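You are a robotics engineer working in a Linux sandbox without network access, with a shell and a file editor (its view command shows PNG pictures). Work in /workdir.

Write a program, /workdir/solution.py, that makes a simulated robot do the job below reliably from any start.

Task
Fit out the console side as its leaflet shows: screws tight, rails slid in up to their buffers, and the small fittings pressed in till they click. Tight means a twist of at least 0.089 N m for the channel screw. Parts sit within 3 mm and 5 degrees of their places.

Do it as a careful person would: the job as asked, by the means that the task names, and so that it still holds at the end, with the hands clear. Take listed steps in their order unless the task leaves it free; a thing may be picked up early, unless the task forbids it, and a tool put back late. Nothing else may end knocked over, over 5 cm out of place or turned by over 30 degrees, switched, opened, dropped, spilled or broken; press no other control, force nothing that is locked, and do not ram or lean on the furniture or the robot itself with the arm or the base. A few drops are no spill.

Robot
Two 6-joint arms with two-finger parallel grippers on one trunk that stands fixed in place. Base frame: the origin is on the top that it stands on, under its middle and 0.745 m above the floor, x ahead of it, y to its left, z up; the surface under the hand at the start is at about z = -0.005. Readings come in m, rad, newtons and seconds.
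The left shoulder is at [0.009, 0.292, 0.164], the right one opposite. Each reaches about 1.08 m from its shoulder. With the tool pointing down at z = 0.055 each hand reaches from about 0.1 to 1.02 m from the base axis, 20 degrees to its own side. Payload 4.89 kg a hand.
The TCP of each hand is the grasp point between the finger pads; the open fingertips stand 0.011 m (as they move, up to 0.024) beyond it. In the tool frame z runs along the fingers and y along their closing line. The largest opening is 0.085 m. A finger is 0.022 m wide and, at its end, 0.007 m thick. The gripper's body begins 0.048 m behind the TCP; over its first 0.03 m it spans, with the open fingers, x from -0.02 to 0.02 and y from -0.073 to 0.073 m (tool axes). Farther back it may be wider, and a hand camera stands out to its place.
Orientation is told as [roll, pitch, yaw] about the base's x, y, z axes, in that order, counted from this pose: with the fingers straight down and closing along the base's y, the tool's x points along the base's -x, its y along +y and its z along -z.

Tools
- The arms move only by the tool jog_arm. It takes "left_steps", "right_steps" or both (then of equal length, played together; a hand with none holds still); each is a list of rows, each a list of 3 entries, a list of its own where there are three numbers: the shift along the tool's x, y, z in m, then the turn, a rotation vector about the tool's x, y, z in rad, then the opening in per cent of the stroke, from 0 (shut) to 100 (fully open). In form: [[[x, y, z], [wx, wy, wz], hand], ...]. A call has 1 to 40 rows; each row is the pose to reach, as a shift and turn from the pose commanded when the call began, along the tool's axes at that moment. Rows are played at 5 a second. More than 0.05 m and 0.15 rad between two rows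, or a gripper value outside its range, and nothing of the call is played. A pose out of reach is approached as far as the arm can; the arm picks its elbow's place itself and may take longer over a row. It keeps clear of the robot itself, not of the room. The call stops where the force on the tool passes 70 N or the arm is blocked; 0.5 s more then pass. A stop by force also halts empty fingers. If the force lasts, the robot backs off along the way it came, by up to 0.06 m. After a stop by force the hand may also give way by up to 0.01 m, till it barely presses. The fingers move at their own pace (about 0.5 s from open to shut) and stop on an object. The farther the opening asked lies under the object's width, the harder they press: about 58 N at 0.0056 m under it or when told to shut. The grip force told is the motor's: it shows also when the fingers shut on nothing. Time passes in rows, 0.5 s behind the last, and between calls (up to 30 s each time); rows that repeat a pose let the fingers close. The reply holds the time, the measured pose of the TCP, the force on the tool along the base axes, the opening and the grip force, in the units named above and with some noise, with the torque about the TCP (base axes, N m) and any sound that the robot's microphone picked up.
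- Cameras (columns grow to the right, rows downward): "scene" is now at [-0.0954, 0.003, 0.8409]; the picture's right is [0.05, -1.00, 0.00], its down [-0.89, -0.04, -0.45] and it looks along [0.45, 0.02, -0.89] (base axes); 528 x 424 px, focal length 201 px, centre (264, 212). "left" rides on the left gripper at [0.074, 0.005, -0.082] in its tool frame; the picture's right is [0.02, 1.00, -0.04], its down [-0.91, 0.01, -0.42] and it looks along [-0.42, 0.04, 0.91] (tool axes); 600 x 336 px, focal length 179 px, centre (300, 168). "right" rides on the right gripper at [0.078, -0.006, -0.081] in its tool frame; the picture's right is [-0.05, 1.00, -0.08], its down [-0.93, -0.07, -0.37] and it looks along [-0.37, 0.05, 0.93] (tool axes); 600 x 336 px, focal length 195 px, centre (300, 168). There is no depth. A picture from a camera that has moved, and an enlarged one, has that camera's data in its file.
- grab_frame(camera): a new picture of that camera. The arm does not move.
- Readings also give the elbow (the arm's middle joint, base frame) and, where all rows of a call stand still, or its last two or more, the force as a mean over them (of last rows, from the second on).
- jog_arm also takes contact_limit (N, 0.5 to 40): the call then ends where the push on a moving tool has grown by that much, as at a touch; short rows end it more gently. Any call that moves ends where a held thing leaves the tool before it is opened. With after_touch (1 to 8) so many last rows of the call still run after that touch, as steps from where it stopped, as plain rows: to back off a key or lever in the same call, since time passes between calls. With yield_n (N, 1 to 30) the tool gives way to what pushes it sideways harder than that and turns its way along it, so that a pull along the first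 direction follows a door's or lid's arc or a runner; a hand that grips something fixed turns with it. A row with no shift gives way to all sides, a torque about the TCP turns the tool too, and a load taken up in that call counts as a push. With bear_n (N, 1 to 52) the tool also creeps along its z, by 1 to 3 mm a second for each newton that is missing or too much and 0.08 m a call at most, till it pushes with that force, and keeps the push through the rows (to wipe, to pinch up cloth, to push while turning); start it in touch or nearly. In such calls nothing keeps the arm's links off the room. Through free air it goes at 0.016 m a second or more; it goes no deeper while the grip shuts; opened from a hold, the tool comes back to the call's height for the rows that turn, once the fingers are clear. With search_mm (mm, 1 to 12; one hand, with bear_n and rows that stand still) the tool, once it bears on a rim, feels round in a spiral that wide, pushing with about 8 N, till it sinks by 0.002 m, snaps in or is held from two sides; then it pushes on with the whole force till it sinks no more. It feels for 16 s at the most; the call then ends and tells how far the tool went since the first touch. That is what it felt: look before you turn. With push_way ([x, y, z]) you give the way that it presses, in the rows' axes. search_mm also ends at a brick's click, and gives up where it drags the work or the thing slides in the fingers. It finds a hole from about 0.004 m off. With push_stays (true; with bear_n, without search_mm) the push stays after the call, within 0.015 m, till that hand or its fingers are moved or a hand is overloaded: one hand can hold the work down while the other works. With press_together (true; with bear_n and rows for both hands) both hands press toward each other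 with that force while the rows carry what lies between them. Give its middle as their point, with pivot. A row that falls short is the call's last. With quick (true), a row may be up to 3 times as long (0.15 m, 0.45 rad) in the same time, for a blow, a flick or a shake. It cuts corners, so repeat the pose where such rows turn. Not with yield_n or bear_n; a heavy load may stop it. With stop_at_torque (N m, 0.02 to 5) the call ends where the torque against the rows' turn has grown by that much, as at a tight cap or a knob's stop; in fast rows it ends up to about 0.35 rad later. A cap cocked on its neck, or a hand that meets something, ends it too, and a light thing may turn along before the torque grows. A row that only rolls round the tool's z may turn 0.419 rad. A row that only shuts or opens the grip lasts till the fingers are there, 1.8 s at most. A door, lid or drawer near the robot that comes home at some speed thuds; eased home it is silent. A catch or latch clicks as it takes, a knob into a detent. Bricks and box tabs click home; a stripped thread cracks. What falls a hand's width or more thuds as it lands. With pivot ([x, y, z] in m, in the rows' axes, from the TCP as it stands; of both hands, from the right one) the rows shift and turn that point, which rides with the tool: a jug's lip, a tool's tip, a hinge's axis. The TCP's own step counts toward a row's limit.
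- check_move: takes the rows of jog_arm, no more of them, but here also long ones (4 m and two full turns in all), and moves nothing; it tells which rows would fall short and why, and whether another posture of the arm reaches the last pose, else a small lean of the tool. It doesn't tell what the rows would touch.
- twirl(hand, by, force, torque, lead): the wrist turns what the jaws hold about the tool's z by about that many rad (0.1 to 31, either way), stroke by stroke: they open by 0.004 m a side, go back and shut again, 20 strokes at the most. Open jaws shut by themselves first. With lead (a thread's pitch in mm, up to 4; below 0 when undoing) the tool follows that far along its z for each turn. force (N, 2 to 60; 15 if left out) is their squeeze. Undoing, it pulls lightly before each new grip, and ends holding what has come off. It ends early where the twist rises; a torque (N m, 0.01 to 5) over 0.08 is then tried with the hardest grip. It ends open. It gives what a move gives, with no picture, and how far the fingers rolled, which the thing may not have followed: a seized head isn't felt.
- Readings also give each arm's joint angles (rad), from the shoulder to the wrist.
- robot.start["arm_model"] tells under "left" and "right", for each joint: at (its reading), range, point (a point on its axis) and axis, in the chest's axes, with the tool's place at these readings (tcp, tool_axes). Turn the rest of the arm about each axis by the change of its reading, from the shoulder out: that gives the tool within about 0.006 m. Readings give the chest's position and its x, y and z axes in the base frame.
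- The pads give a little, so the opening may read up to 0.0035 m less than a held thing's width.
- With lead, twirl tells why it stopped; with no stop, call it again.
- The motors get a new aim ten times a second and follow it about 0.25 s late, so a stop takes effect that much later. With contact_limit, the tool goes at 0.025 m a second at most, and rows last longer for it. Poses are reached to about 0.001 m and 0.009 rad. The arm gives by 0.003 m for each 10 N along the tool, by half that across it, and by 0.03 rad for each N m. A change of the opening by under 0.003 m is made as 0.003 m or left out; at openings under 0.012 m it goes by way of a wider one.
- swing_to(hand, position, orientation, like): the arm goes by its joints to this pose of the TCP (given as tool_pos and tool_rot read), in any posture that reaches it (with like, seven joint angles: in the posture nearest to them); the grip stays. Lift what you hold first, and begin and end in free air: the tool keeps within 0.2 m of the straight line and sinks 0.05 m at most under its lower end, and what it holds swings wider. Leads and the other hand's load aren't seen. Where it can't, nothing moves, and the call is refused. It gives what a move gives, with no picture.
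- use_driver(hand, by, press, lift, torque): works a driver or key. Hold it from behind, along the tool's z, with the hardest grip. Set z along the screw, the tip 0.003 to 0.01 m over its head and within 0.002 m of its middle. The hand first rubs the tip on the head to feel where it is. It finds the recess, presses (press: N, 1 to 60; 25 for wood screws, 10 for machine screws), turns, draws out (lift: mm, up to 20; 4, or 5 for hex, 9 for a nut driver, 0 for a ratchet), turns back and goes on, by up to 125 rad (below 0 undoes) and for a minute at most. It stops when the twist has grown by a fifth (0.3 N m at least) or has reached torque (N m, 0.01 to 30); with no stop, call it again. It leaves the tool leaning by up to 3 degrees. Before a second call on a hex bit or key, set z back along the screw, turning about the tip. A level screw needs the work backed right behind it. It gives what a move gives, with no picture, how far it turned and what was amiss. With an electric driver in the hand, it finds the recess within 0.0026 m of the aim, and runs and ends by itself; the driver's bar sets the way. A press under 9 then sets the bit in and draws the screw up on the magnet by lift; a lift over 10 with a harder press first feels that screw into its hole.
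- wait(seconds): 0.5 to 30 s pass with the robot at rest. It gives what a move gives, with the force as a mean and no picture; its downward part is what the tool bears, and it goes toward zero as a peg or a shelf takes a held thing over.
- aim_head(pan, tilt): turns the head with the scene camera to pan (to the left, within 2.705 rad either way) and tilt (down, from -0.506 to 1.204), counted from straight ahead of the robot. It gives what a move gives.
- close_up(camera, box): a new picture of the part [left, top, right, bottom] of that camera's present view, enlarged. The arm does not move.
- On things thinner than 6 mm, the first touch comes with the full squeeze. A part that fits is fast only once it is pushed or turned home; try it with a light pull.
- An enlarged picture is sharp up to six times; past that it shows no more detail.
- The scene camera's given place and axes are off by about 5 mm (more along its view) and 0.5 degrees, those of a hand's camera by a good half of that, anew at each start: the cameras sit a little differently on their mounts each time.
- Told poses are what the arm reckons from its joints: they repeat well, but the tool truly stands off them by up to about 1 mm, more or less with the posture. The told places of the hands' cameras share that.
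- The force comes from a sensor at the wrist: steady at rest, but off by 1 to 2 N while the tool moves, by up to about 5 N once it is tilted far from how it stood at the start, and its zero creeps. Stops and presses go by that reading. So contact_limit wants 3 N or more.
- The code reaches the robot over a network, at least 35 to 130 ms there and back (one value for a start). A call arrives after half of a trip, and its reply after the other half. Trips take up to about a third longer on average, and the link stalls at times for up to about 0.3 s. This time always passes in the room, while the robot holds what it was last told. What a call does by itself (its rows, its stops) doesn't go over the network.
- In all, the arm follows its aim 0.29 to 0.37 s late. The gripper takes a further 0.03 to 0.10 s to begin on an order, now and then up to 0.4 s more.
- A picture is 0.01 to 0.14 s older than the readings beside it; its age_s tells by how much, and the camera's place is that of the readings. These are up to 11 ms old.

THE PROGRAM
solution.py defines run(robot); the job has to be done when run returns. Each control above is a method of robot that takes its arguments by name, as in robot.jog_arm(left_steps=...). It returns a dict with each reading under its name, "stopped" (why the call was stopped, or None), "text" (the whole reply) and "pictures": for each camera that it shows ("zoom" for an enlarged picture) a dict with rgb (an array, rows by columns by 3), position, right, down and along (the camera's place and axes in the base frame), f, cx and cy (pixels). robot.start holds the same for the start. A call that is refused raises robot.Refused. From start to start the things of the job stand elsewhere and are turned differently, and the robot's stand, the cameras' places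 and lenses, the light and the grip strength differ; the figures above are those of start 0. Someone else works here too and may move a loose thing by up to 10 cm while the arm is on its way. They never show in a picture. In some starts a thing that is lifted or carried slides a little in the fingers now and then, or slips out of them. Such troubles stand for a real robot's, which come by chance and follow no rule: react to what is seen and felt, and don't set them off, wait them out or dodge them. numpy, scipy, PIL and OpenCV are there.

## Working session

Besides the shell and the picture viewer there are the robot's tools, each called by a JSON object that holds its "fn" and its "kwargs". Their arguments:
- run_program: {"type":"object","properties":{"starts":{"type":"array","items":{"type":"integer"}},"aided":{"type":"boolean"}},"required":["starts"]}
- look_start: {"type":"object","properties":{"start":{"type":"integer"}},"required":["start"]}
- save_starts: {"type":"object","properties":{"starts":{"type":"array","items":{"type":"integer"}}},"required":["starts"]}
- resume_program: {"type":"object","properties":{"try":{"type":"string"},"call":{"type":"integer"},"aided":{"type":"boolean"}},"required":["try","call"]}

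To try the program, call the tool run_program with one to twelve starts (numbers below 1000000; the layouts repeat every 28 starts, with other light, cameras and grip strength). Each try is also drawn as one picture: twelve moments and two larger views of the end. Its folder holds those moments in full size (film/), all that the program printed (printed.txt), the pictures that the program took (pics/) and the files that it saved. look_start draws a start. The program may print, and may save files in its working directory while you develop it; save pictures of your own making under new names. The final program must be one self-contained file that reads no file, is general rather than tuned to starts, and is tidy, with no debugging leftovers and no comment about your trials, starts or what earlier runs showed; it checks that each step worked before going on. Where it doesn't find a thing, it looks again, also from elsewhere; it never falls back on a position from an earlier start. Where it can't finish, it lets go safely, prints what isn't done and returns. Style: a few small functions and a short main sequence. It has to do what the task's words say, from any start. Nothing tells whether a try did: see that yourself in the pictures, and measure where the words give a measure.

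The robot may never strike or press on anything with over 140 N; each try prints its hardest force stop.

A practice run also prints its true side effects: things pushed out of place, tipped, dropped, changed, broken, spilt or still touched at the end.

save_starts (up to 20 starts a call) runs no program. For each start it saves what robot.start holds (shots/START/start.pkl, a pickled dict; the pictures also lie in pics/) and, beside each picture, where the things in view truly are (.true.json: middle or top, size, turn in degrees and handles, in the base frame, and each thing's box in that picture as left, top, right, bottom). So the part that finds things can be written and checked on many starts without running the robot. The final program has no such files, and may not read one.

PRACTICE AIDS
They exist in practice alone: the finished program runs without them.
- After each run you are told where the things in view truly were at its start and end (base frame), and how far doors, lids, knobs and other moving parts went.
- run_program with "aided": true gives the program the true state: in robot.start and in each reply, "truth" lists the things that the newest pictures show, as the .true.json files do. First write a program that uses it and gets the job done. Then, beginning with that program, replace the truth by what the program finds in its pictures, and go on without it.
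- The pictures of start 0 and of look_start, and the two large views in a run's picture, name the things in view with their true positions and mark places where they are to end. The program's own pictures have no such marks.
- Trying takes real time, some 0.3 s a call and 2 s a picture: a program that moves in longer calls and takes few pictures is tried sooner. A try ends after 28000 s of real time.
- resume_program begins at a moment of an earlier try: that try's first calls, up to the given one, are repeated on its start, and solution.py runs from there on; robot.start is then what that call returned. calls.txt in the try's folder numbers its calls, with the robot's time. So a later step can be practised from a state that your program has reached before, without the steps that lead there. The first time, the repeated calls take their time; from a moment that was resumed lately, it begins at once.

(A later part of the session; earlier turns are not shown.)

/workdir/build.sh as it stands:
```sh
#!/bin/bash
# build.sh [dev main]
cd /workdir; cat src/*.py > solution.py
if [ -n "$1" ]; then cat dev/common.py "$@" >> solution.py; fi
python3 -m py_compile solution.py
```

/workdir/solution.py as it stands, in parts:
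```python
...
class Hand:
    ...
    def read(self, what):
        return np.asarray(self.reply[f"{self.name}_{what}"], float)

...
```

{"fn": "run_program", "kwargs": {"starts": [97,98,99,100,101,102,103,173,201], "aided": true}}

```text
start 97: the program ran to its end; ended at 1301 s after 877 calls; force stops 0; side effects: none; picture: runs/063_start97/film.png
truly, at the start (base frame, m): runner channel middle [0.19, 0.402, 0.008], turned -100.0 degrees; runner rail middle [0.361, 0.406, 0.018], turned -83.0 degrees; runner channel middle [0.279, 0.4, 0.008], turned -89.0 degrees; runner rail middle [0.448, 0.381, 0.018], turned -103.0 degrees; runner buffer middle [0.273, -0.138, 0.022], turned -103.0 degrees; release catch middle [0.317, -0.2, 0.017], turned -92.0 degrees; panel clip middle [0.271, -0.259, 0.017], turned -2.0 degrees; runner buffer middle [0.273, -0.199, 0.022], turned -92.0 degrees; release catch middle [0.315, -0.29, 0.017], turned -92.0 degrees; panel clip middle [0.27, -0.324, 0.017], turned -2.0 degrees; channel screw middle [0.226, -0.168, 0.014], turned -92.0 degrees; channel screw middle [0.224, -0.218, 0.014], turned -92.0 degrees; electric cross screwdriver middle [0.532, -0.249, 0.155], turned -107.0 degrees; way bar (green end pushed in: it drives in; red: o middle [0.528, -0.247, 0.104], slid to 0.005 (shut -0.005, open 0.005); console side leaflet middle [0.614, 0.131, 0.128], turned -92.0 degrees; cross screwdriver middle [0.558, -0.169, 0.097], turned -107.0 degrees
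truly, at the end (base frame, m): runner channel middle [0.349, 0.09, 0.041], turned -92.0 degrees; runner rail middle [0.349, 0.099, 0.053], turned -91.0 degrees; runner channel middle [0.259, 0.092, 0.041], turned -92.0 degrees; runner rail middle [0.259, 0.101, 0.053], turned -92.0 degrees; runner buffer middle [0.256, -0.021, 0.051], turned -91.0 degrees; release catch middle [0.26, 0.151, 0.057], turned -92.0 degrees; panel clip middle [0.255, -0.06, 0.043], turned 89.0 degrees; runner buffer middle [0.346, -0.023, 0.051], turned -91.0 degrees; release catch middle [0.35, 0.149, 0.057], turned -91.0 degrees; panel clip middle [0.345, -0.062, 0.043], turned 89.0 degrees; channel screw middle [0.261, 0.162, 0.036], turned -149.0 degrees; fluted dowel middle [0.413, 0.177, 0.04], turned -91.0 degrees; fluted dowel middle [0.411, 0.067, 0.04], turned -91.0 degrees; fluted dowel middle [0.408, -0.043, 0.04], turned -92.0 degrees; console side leaflet middle [0.614, 0.131, 0.128], turned -92.0 degrees; console side middle [0.304, 0.07, 0.029], turned -92.0 degrees
truly, parts that move: way bar (green end pushed in: it drives in; red: o slides from -5 (shut) to 5 (open) mm: 5 at the start, 5 to 5 on the way, 5 at the end; electric cross screwdriver shaft turns from 0 (shut) to 360 (open) degrees: 0.1 at the start, -7799 to 0.1 on the way, -7799 at the end
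#754 not taken dowel w18.0 True
#763 not taken dowel w18.0 True
The console side is fitted out.
calls 877 cpu 98 real 2079

start 98: the program ran to its end; ended at 1440 s after 884 calls; force stops 0; side effects: none; picture: runs/063_start98/film.png
truly, at the start (base frame, m): runner channel middle [0.222, 0.368, 0.007], turned -106.0 degrees; runner rail middle [0.415, 0.408, 0.016], turned -83.0 degrees; runner channel middle [0.324, 0.379, 0.007], turned -99.0 degrees; runner rail middle [0.471, 0.423, 0.016], turned -82.0 degrees; runner buffer middle [0.376, -0.172, 0.021], turned -96.0 degrees; release catch middle [0.397, -0.218, 0.015], turned -87.0 degrees; panel clip middle [0.356, -0.28, 0.015], turned 3.0 degrees; runner buffer middle [0.358, -0.204, 0.021], turned -95.0 degrees; release catch middle [0.401, -0.308, 0.015], turned -87.0 degrees; panel clip middle [0.359, -0.345, 0.015], turned 3.0 degrees; fluted dowel middle [0.259, -0.17, 0.013], turned -87.0 degrees; fluted dowel middle [0.261, -0.21, 0.013], turned -87.0 degrees; fluted dowel middle [0.263, -0.25, 0.013], turned -87.0 degrees; fluted dowel middle [0.265, -0.29, 0.013], turned -87.0 degrees; electric cross screwdriver middle [0.557, -0.291, 0.153], turned -97.0 degrees; console side leaflet middle [0.653, 0.186, 0.127], turned -90.0 degrees
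truly, at the end (base frame, m): runner channel middle [0.407, 0.074, 0.04], turned -87.0 degrees; runner rail middle [0.317, 0.078, 0.052], turned -87.0 degrees; runner channel middle [0.317, 0.069, 0.04], turned -87.0 degrees; runner rail middle [0.406, 0.083, 0.052], turned -87.0 degrees; runner buffer middle [0.323, -0.044, 0.049], turned -87.0 degrees; release catch middle [0.314, 0.128, 0.056], turned -87.0 degrees; panel clip middle [0.325, -0.082, 0.041], turned 93.0 degrees; runner buffer middle [0.413, -0.039, 0.049], turned -87.0 degrees; release catch middle [0.404, 0.133, 0.056], turned -87.0 degrees; panel clip middle [0.415, -0.078, 0.041], turned 93.0 degrees; channel screw middle [0.313, 0.139, 0.035], turned -138.0 degrees; fluted dowel middle [0.464, 0.166, 0.039], turned -85.0 degrees; fluted dowel middle [0.47, 0.057, 0.039], turned -85.0 degrees; fluted dowel middle [0.476, -0.053, 0.039], turned -85.0 degrees; console side leaflet middle [0.653, 0.186, 0.127], turned -90.0 degrees; console side middle [0.363, 0.051, 0.027], turned -87.0 degrees
truly, parts that move: way bar (green end pushed in: it drives in; red: o slides from -5 (shut) to 5 (open) mm: 5 at the start, 5 to 5 on the way, 5 at the end; electric cross screwdriver shaft turns from 0 (shut) to 360 (open) degrees: 0.1 at the start, -7651.1 to 0.1 on the way, -7651.1 at the end
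#95 STOP stopped in row 10 (left hand): the held thing left the tool; the commanded pose is now the measured one
#95 TROUBLE the left arm was stopped in row 10 (left hand): the held thing left the tool; the commanded pose is 
The console side is fitted out.
calls 884 cpu 132 real 2272

start 99: the program ran to its end; ended at 1330 s after 810 calls; force stops 0; side effects: none; picture: runs/063_start99/film.png
truly, at the start (base frame, m): runner channel middle [0.135, 0.233, 0.004], turned -65.0 degrees; runner rail middle [0.304, 0.28, 0.014], turned -83.0 degrees; runner channel middle [0.217, 0.26, 0.004], turned -71.0 degrees; runner rail middle [0.386, 0.286, 0.014], turned -86.0 degrees; runner buffer middle [0.366, -0.267, 0.018], turned -101.0 degrees; release catch middle [0.39, -0.322, 0.013], turned -79.0 degrees; panel clip middle [0.358, -0.39, 0.013], turned 11.0 degrees; runner buffer middle [0.334, -0.304, 0.018], turned -73.0 degrees; release catch middle [0.407, -0.41, 0.013], turned -79.0 degrees; panel clip middle [0.371, -0.453, 0.013], turned 11.0 degrees; console side leaflet middle [0.591, 0.039, 0.124], turned -72.0 degrees; console side middle [0.318, -0.061, 0.025], turned -79.0 degrees; cross screwdriver middle [0.608, -0.267, 0.093], turned -115.0 degrees; electric cross screwdriver middle [0.572, -0.343, 0.151], turned -115.0 degrees; way bar (green end pushed in: it drives in; red: o middle [0.568, -0.341, 0.1], slid to 0.005 (shut -0.005, open 0.005); tool block middle [0.591, -0.305, 0.027], turned -115.0 degrees
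truly, at the end (base frame, m): runner channel middle [0.358, -0.032, 0.037], turned -79.0 degrees; runner rail middle [0.268, -0.04, 0.049], turned -79.0 degrees; runner channel middle [0.27, -0.049, 0.037], turned -79.0 degrees; runner rail middle [0.356, -0.023, 0.049], turned -79.0 degrees; runner buffer middle [0.292, -0.16, 0.047], turned -79.0 degrees; release catch middle [0.259, 0.009, 0.053], turned -79.0 degrees; panel clip middle [0.299, -0.198, 0.039], turned 101.0 degrees; runner buffer middle [0.38, -0.143, 0.047], turned -79.0 degrees; release catch middle [0.346, 0.026, 0.053], turned -79.0 degrees; panel clip middle [0.387, -0.181, 0.039], turned 101.0 degrees; channel screw middle [0.256, 0.02, 0.032], turned -123.0 degrees; channel screw middle [0.278, -0.093, 0.032], turned -123.0 degrees; fluted dowel middle [0.402, 0.068, 0.036], turned -92.0 degrees; fluted dowel middle [0.423, -0.04, 0.036], turned -89.0 degrees; fluted dowel middle [0.444, -0.148, 0.036], turned -89.0 degrees; console side leaflet middle [0.591, 0.039, 0.124], turned -72.0 degrees
truly, parts that move: way bar (green end pushed in: it drives in; red: o slides from -5 (shut) to 5 (open) mm: 5 at the start, 5 to 5 on the way, 5 at the end; electric cross screwdriver shaft turns from 0 (shut) to 360 (open) degrees: 0.1 at the start, 0.1 to 0.1 on the way, 0.1 at the end
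#344 not taken buffer w35.6 False
The console side is fitted out.
calls 810 cpu 97 real 2019

start 100: the program ran to its end; ended at 1304 s after 817 calls; force stops 0; side effects: none; picture: runs/063_start100/film.png
truly, at the start (base frame, m): runner channel middle [0.174, 0.233, 0.003], turned -77.0 degrees; runner rail middle [0.362, 0.282, 0.013], turned -82.0 degrees; runner channel middle [0.251, 0.244, 0.003], turned -78.0 degrees; runner rail middle [0.426, 0.256, 0.013], turned -83.0 degrees; runner buffer middle [0.349, -0.292, 0.017], turned -92.0 degrees; release catch middle [0.384, -0.35, 0.012], turned -84.0 degrees; panel clip middle [0.347, -0.414, 0.012], turned 6.0 degrees; runner buffer middle [0.328, -0.34, 0.017], turned -85.0 degrees; release catch middle [0.394, -0.439, 0.012], turned -84.0 degrees; panel clip middle [0.354, -0.479, 0.012], turned 6.0 degrees; channel screw middle [0.306, -0.479, 0.009], turned -84.0 degrees; fluted dowel middle [0.244, -0.31, 0.01], turned -84.0 degrees; fluted dowel middle [0.248, -0.35, 0.01], turned -84.0 degrees; fluted dowel middle [0.253, -0.39, 0.01], turned -84.0 degrees; fluted dowel middle [0.257, -0.429, 0.01], turned -84.0 degrees; fluted dowel middle [0.261, -0.469, 0.01], turned -84.0 degrees
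truly, at the end (base frame, m): runner channel middle [0.376, -0.058, 0.036], turned -84.0 degrees; runner rail middle [0.375, -0.049, 0.048], turned -84.0 degrees; runner channel middle [0.287, -0.068, 0.036], turned -84.0 degrees; runner rail middle [0.285, -0.058, 0.048], turned -84.0 degrees; runner buffer middle [0.299, -0.18, 0.046], turned -82.0 degrees; release catch middle [0.28, -0.008, 0.052], turned -83.0 degrees; panel clip middle [0.304, -0.219, 0.038], turned 96.0 degrees; runner buffer middle [0.389, -0.17, 0.046], turned -83.0 degrees; release catch middle [0.369, 0.001, 0.052], turned -83.0 degrees; panel clip middle [0.393, -0.209, 0.038], turned 97.0 degrees; fluted dowel middle [0.428, 0.038, 0.035], turned -81.0 degrees; fluted dowel middle [0.44, -0.072, 0.035], turned -81.0 degrees; console side leaflet middle [0.587, 0.047, 0.123], turned -84.0 degrees; console side middle [0.334, -0.083, 0.024], turned -84.0 degrees; cross screwdriver middle [0.519, -0.343, 0.092], turned -101.0 degrees; electric cross screwdriver middle [0.505, -0.424, 0.15], turned -101.0 degrees
truly, parts that move: way bar (green end pushed in: it drives in; red: o slides from -5 (shut) to 5 (open) mm: 5 at the start, 5 to 5 on the way, 5 at the end; electric cross screwdriver shaft turns from 0 (shut) to 360 (open) degrees: 0.1 at the start, 0.1 to 0.1 on the way, 0.1 at the end
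The console side is fitted out.
calls 817 cpu 97 real 2071

start 101: the program ran to its end; ended at 1322 s after 887 calls; force stops 0; side effects: none; picture: runs/063_start101/film.png
truly, at the start (base frame, m): runner channel middle [0.196, 0.392, 0.003], turned -87.0 degrees; runner rail middle [0.341, 0.396, 0.012], turned -88.0 degrees; runner channel middle [0.275, 0.398, 0.003], turned -90.0 degrees; runner rail middle [0.422, 0.396, 0.012], turned -80.0 degrees; runner buffer middle [0.305, -0.142, 0.017], turned -87.0 degrees; release catch middle [0.324, -0.204, 0.011], turned -89.0 degrees; panel clip middle [0.281, -0.264, 0.011], turned 1.0 degrees; runner buffer middle [0.283, -0.188, 0.017], turned -131.0 degrees; release catch middle [0.325, -0.294, 0.011], turned -89.0 degrees; panel clip middle [0.282, -0.329, 0.011], turned 1.0 degrees; electric cross screwdriver middle [0.462, -0.302, 0.149], turned -75.0 degrees; way bar (green end pushed in: it drives in; red: o middle [0.457, -0.303, 0.099], slid to 0.005 (shut -0.005, open 0.005); cross screwdriver middle [0.441, -0.22, 0.091], turned -75.0 degrees; console side leaflet middle [0.593, 0.1, 0.123], turned -85.0 degrees; electric cross screwdriver shaft middle [0.463, -0.301, 0.046], turned to 0.1 degrees (shut 0.0, open 360.0); tool block middle [0.452, -0.26, 0.025], turned -75.0 degrees
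truly, at the end (base frame, m): runner channel middle [0.343, 0.087, 0.036], turned -89.0 degrees; runner rail middle [0.254, 0.094, 0.048], turned -89.0 degrees; runner channel middle [0.254, 0.085, 0.036], turned -89.0 degrees; runner rail middle [0.344, 0.096, 0.048], turned -89.0 degrees; runner buffer middle [0.256, -0.028, 0.046], turned -89.0 degrees; release catch middle [0.253, 0.144, 0.052], turned -89.0 degrees; panel clip middle [0.256, -0.066, 0.038], turned 91.0 degrees; runner buffer middle [0.345, -0.026, 0.046], turned -89.0 degrees; release catch middle [0.343, 0.146, 0.052], turned -89.0 degrees; panel clip middle [0.346, -0.065, 0.038], turned 90.0 degrees; fluted dowel middle [0.404, 0.177, 0.035], turned -88.0 degrees; fluted dowel middle [0.406, 0.067, 0.035], turned -87.0 degrees; fluted dowel middle [0.407, -0.043, 0.035], turned -87.0 degrees; console side leaflet middle [0.593, 0.1, 0.123], turned -85.0 degrees; console side middle [0.299, 0.065, 0.023], turned -89.0 degrees; cross screwdriver middle [0.441, -0.221, 0.091], turned -75.0 degrees
truly, parts that move: way bar (green end pushed in: it drives in; red: o slides from -5 (shut) to 5 (open) mm: 5 at the start, 5 to 5 on the way, 5 at the end; electric cross screwdriver shaft turns from 0 (shut) to 360 (open) degrees: 0.1 at the start, -7534.4 to 0.1 on the way, -7534.4 at the end
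#147 not taken channel w55.2 False
The console side is fitted out.
calls 887 cpu 110 real 2119

start 102: the program ran to its end; ended at 1396 s after 877 calls; force stops 0; side effects: none; picture: runs/063_start102/film.png
truly, at the start (base frame, m): runner channel middle [0.182, 0.403, 0.009], turned -93.0 degrees; runner rail middle [0.342, 0.399, 0.018], turned -84.0 degrees; runner channel middle [0.274, 0.406, 0.009], turned -88.0 degrees; runner rail middle [0.423, 0.405, 0.018], turned -95.0 degrees; runner buffer middle [0.297, -0.155, 0.022], turned -93.0 degrees; release catch middle [0.345, -0.192, 0.017], turned -88.0 degrees; panel clip middle [0.303, -0.254, 0.017], turned 2.0 degrees; runner buffer middle [0.301, -0.194, 0.022], turned -88.0 degrees; release catch middle [0.348, -0.282, 0.017], turned -88.0 degrees; panel clip middle [0.306, -0.319, 0.017], turned 2.0 degrees; channel screw middle [0.252, -0.166, 0.014], turned -88.0 degrees; channel screw middle [0.254, -0.216, 0.014], turned -88.0 degrees; channel screw middle [0.256, -0.266, 0.014], turned -88.0 degrees; channel screw middle [0.258, -0.316, 0.014], turned -88.0 degrees; electric cross screwdriver middle [0.482, -0.27, 0.155], turned -105.0 degrees; way bar (green end pushed in: it drives in; red: o middle [0.478, -0.269, 0.104], slid to 0.005 (shut -0.005, open 0.005)
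truly, at the end (base frame, m): runner channel middle [0.36, 0.099, 0.042], turned -88.0 degrees; runner rail middle [0.269, 0.105, 0.053], turned -88.0 degrees; runner channel middle [0.27, 0.096, 0.042], turned -88.0 degrees; runner rail middle [0.359, 0.108, 0.053], turned -88.0 degrees; runner buffer middle [0.274, -0.017, 0.051], turned -88.0 degrees; release catch middle [0.268, 0.155, 0.058], turned -88.0 degrees; panel clip middle [0.276, -0.056, 0.043], turned 92.0 degrees; runner buffer middle [0.365, -0.014, 0.051], turned -88.0 degrees; release catch middle [0.358, 0.158, 0.058], turned -88.0 degrees; panel clip middle [0.366, -0.053, 0.043], turned 93.0 degrees; channel screw middle [0.268, 0.166, 0.036], turned -141.0 degrees; channel screw middle [0.272, 0.051, 0.036], turned -141.0 degrees; fluted dowel middle [0.419, 0.19, 0.04], turned -86.0 degrees; fluted dowel middle [0.423, 0.081, 0.04], turned -85.0 degrees; fluted dowel middle [0.427, -0.029, 0.04], turned -85.0 degrees; console side leaflet middle [0.605, 0.212, 0.129], turned -83.0 degrees
truly, parts that move: way bar (green end pushed in: it drives in; red: o slides from -5 (shut) to 5 (open) mm: 5 at the start, 5 to 5 on the way, 5 at the end; electric cross screwdriver shaft turns from 0 (shut) to 360 (open) degrees: 0.1 at the start, -7548.9 to 0.1 on the way, -7548.9 at the end
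The console side is fitted out.
calls 877 cpu 100 real 2208

start 103: the program ran to its end; ended at 1482 s after 910 calls; force stops 0; side effects: none; picture: runs/063_start103/film.png
truly, at the start (base frame, m): runner channel middle [0.209, 0.388, 0.006], turned -94.0 degrees; runner rail middle [0.363, 0.377, 0.015], turned -94.0 degrees; runner channel middle [0.291, 0.388, 0.006], turned -100.0 degrees; runner rail middle [0.423, 0.383, 0.015], turned -91.0 degrees; runner buffer middle [0.27, -0.145, 0.02], turned -92.0 degrees; release catch middle [0.307, -0.207, 0.014], turned -92.0 degrees; panel clip middle [0.26, -0.265, 0.014], turned -2.0 degrees; runner buffer middle [0.271, -0.185, 0.02], turned -82.0 degrees; release catch middle [0.303, -0.297, 0.014], turned -92.0 degrees; panel clip middle [0.257, -0.33, 0.014], turned -2.0 degrees; electric cross screwdriver middle [0.492, -0.27, 0.152], turned -74.0 degrees; way bar (green end pushed in: it drives in; red: o middle [0.487, -0.271, 0.102], slid to 0.005 (shut -0.005, open 0.005); cross screwdriver middle [0.47, -0.189, 0.094], turned -74.0 degrees; console side leaflet middle [0.578, 0.165, 0.126], turned -86.0 degrees; electric cross screwdriver shaft middle [0.493, -0.27, 0.048], turned to 0.1 degrees (shut 0.0, open 360.0); tool block middle [0.481, -0.228, 0.028], turned -74.0 degrees
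truly, at the end (base frame, m): runner channel middle [0.344, 0.083, 0.039], turned -93.0 degrees; runner rail middle [0.254, 0.096, 0.051], turned -92.0 degrees; runner channel middle [0.254, 0.087, 0.039], turned -93.0 degrees; runner rail middle [0.344, 0.092, 0.051], turned -93.0 degrees; runner buffer middle [0.249, -0.026, 0.049], turned -92.0 degrees; release catch middle [0.256, 0.146, 0.055], turned -92.0 degrees; panel clip middle [0.247, -0.065, 0.041], turned 88.0 degrees; runner buffer middle [0.339, -0.03, 0.048], turned -93.0 degrees; release catch middle [0.346, 0.142, 0.055], turned -92.0 degrees; panel clip middle [0.337, -0.069, 0.041], turned 87.0 degrees; channel screw middle [0.257, 0.157, 0.034], turned -154.0 degrees; fluted dowel middle [0.41, 0.169, 0.038], turned -91.0 degrees; fluted dowel middle [0.405, 0.059, 0.038], turned -91.0 degrees; fluted dowel middle [0.4, -0.051, 0.038], turned -92.0 degrees; console side leaflet middle [0.578, 0.165, 0.126], turned -86.0 degrees; console side middle [0.298, 0.064, 0.026], turned -93.0 degrees
truly, parts that move: way bar (green end pushed in: it drives in; red: o slides from -5 (shut) to 5 (open) mm: 5 at the start, 5 to 5 on the way, 5 at the end; electric cross screwdriver shaft turns from 0 (shut) to 360 (open) degrees: 0.1 at the start, -7546.3 to 0.1 on the way, -7546.3 at the end
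#436 TROUBLE the left arm does not get to its aim
The console side is fitted out.
calls 910 cpu 135 real 2287

start 173: the program ran to its end; ended at 1400 s after 889 calls; force stops 0; side effects: none; picture: runs/063_start173/film.png
truly, at the start (base frame, m): runner channel middle [0.234, 0.343, 0.009], turned -95.0 degrees; runner rail middle [0.427, 0.362, 0.018], turned -87.0 degrees; runner channel middle [0.344, 0.316, 0.009], turned -95.0 degrees; runner rail middle [0.492, 0.3, 0.018], turned -96.0 degrees; runner buffer middle [0.266, -0.221, 0.023], turned -87.0 degrees; release catch middle [0.304, -0.266, 0.017], turned -98.0 degrees; panel clip middle [0.252, -0.32, 0.017], turned -8.0 degrees; runner buffer middle [0.257, -0.273, 0.023], turned -88.0 degrees; release catch middle [0.291, -0.356, 0.017], turned -98.0 degrees; panel clip middle [0.243, -0.384, 0.017], turned -8.0 degrees; channel screw middle [0.203, -0.323, 0.014], turned -98.0 degrees; channel screw middle [0.196, -0.372, 0.014], turned -98.0 degrees; fluted dowel middle [0.178, -0.193, 0.015], turned -98.0 degrees; fluted dowel middle [0.173, -0.232, 0.015], turned -98.0 degrees; fluted dowel middle [0.167, -0.272, 0.015], turned -98.0 degrees; fluted dowel middle [0.161, -0.312, 0.015], turned -98.0 degrees
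truly, at the end (base frame, m): runner channel middle [0.37, 0.019, 0.042], turned -98.0 degrees; runner rail middle [0.371, 0.028, 0.054], turned -98.0 degrees; runner channel middle [0.281, 0.031, 0.042], turned -98.0 degrees; runner rail middle [0.282, 0.041, 0.054], turned -98.0 degrees; runner buffer middle [0.265, -0.08, 0.051], turned -98.0 degrees; release catch middle [0.289, 0.09, 0.058], turned -98.0 degrees; panel clip middle [0.259, -0.119, 0.043], turned 82.0 degrees; runner buffer middle [0.353, -0.093, 0.051], turned -99.0 degrees; release catch middle [0.379, 0.077, 0.058], turned -99.0 degrees; panel clip middle [0.348, -0.132, 0.043], turned 82.0 degrees; fluted dowel middle [0.444, 0.098, 0.041], turned -84.0 degrees; fluted dowel middle [0.428, -0.011, 0.04], turned -83.0 degrees; fluted dowel middle [0.413, -0.12, 0.041], turned -83.0 degrees; console side leaflet middle [0.608, 0.065, 0.129], turned -94.0 degrees; console side middle [0.322, 0.004, 0.029], turned -98.0 degrees; cross screwdriver middle [0.448, -0.322, 0.097], turned -109.0 degrees
truly, parts that move: way bar (green end pushed in: it drives in; red: o slides from -5 (shut) to 5 (open) mm: 5 at the start, 5 to 5 on the way, 5 at the end; electric cross screwdriver shaft turns from 0 (shut) to 360 (open) degrees: 0.1 at the start, -1869.1 to 0.1 on the way, -1869.1 at the end
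The console side is fitted out.
calls 889 cpu 103 real 2187

start 201: the program ran to its end; ended at 1396 s after 834 calls; force stops 0; side effects: none; picture: runs/063_start201/film.png
truly, at the start (base frame, m): runner channel middle [0.234, 0.343, 0.009], turned -95.0 degrees; runner rail middle [0.427, 0.362, 0.018], turned -87.0 degrees; runner channel middle [0.344, 0.316, 0.009], turned -95.0 degrees; runner rail middle [0.492, 0.3, 0.018], turned -96.0 degrees; runner buffer middle [0.266, -0.221, 0.023], turned -87.0 degrees; release catch middle [0.304, -0.266, 0.017], turned -98.0 degrees; panel clip middle [0.252, -0.32, 0.017], turned -8.0 degrees; runner buffer middle [0.257, -0.273, 0.023], turned -88.0 degrees; release catch middle [0.291, -0.356, 0.017], turned -98.0 degrees; panel clip middle [0.243, -0.384, 0.017], turned -8.0 degrees; cross screwdriver middle [0.448, -0.322, 0.097], turned -109.0 degrees; console side leaflet middle [0.608, 0.065, 0.129], turned -94.0 degrees; electric cross screwdriver middle [0.42, -0.401, 0.155], turned -109.0 degrees; console side middle [0.323, 0.004, 0.029], turned -98.0 degrees; tool block middle [0.435, -0.361, 0.031], turned -109.0 degrees; electric cross screwdriver shaft middle [0.421, -0.401, 0.051], turned to 0.1 degrees (shut 0.0, open 360.0)
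truly, at the end (base frame, m): runner channel middle [0.37, 0.018, 0.042], turned -98.0 degrees; runner rail middle [0.372, 0.027, 0.054], turned -98.0 degrees; runner channel middle [0.281, 0.031, 0.042], turned -98.0 degrees; runner rail middle [0.283, 0.04, 0.054], turned -98.0 degrees; runner buffer middle [0.265, -0.081, 0.051], turned -97.0 degrees; release catch middle [0.29, 0.09, 0.058], turned -98.0 degrees; panel clip middle [0.26, -0.119, 0.043], turned 82.0 degrees; runner buffer middle [0.354, -0.093, 0.051], turned -98.0 degrees; release catch middle [0.379, 0.077, 0.058], turned -98.0 degrees; panel clip middle [0.349, -0.132, 0.043], turned 83.0 degrees; fluted dowel middle [0.444, 0.098, 0.04], turned -85.0 degrees; fluted dowel middle [0.429, -0.011, 0.041], turned -84.0 degrees; fluted dowel middle [0.413, -0.12, 0.04], turned -83.0 degrees; console side leaflet middle [0.608, 0.065, 0.129], turned -94.0 degrees; console side middle [0.323, 0.004, 0.029], turned -98.0 degrees; cross screwdriver middle [0.448, -0.322, 0.097], turned -109.0 degrees
truly, parts that move: electric cross screwdriver shaft turns from 0 (shut) to 360 (open) degrees: 0.1 at the start, -7546.5 to 0.1 on the way, -7546.5 at the end; way bar (green end pushed in: it drives in; red: o slides from -5 (shut) to 5 (open) mm: 5 at the start, 5 to 5 on the way, 5 at the end
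The console side is fitted out.
calls 834 cpu 101 real 2167
```

```bash
cd /workdir && ./build.sh && wc -l solution.py && grep -n -i "truth\|open(\|pickle\|import " solution.py | head -30 && python -c "import ast;ast.parse(open('solution.py').read());print('ok')"
```

```text
1823 solution.py
5:import contextlib
6:import dataclasses
7:import functools
8:import itertools
10:import cv2
11:import numpy as np
12:from scipy.optimize import least_squares
13:from scipy.spatial import ConvexHull
14:from scipy.spatial.transform import Rotation
ok
```

```bash
cd /workdir && cp solution.py bak/solution_ctx11a.py && md5sum solution.py
```

```text
2a21139ab4d5b5e1661ffe778c00f28c  solution.py
```

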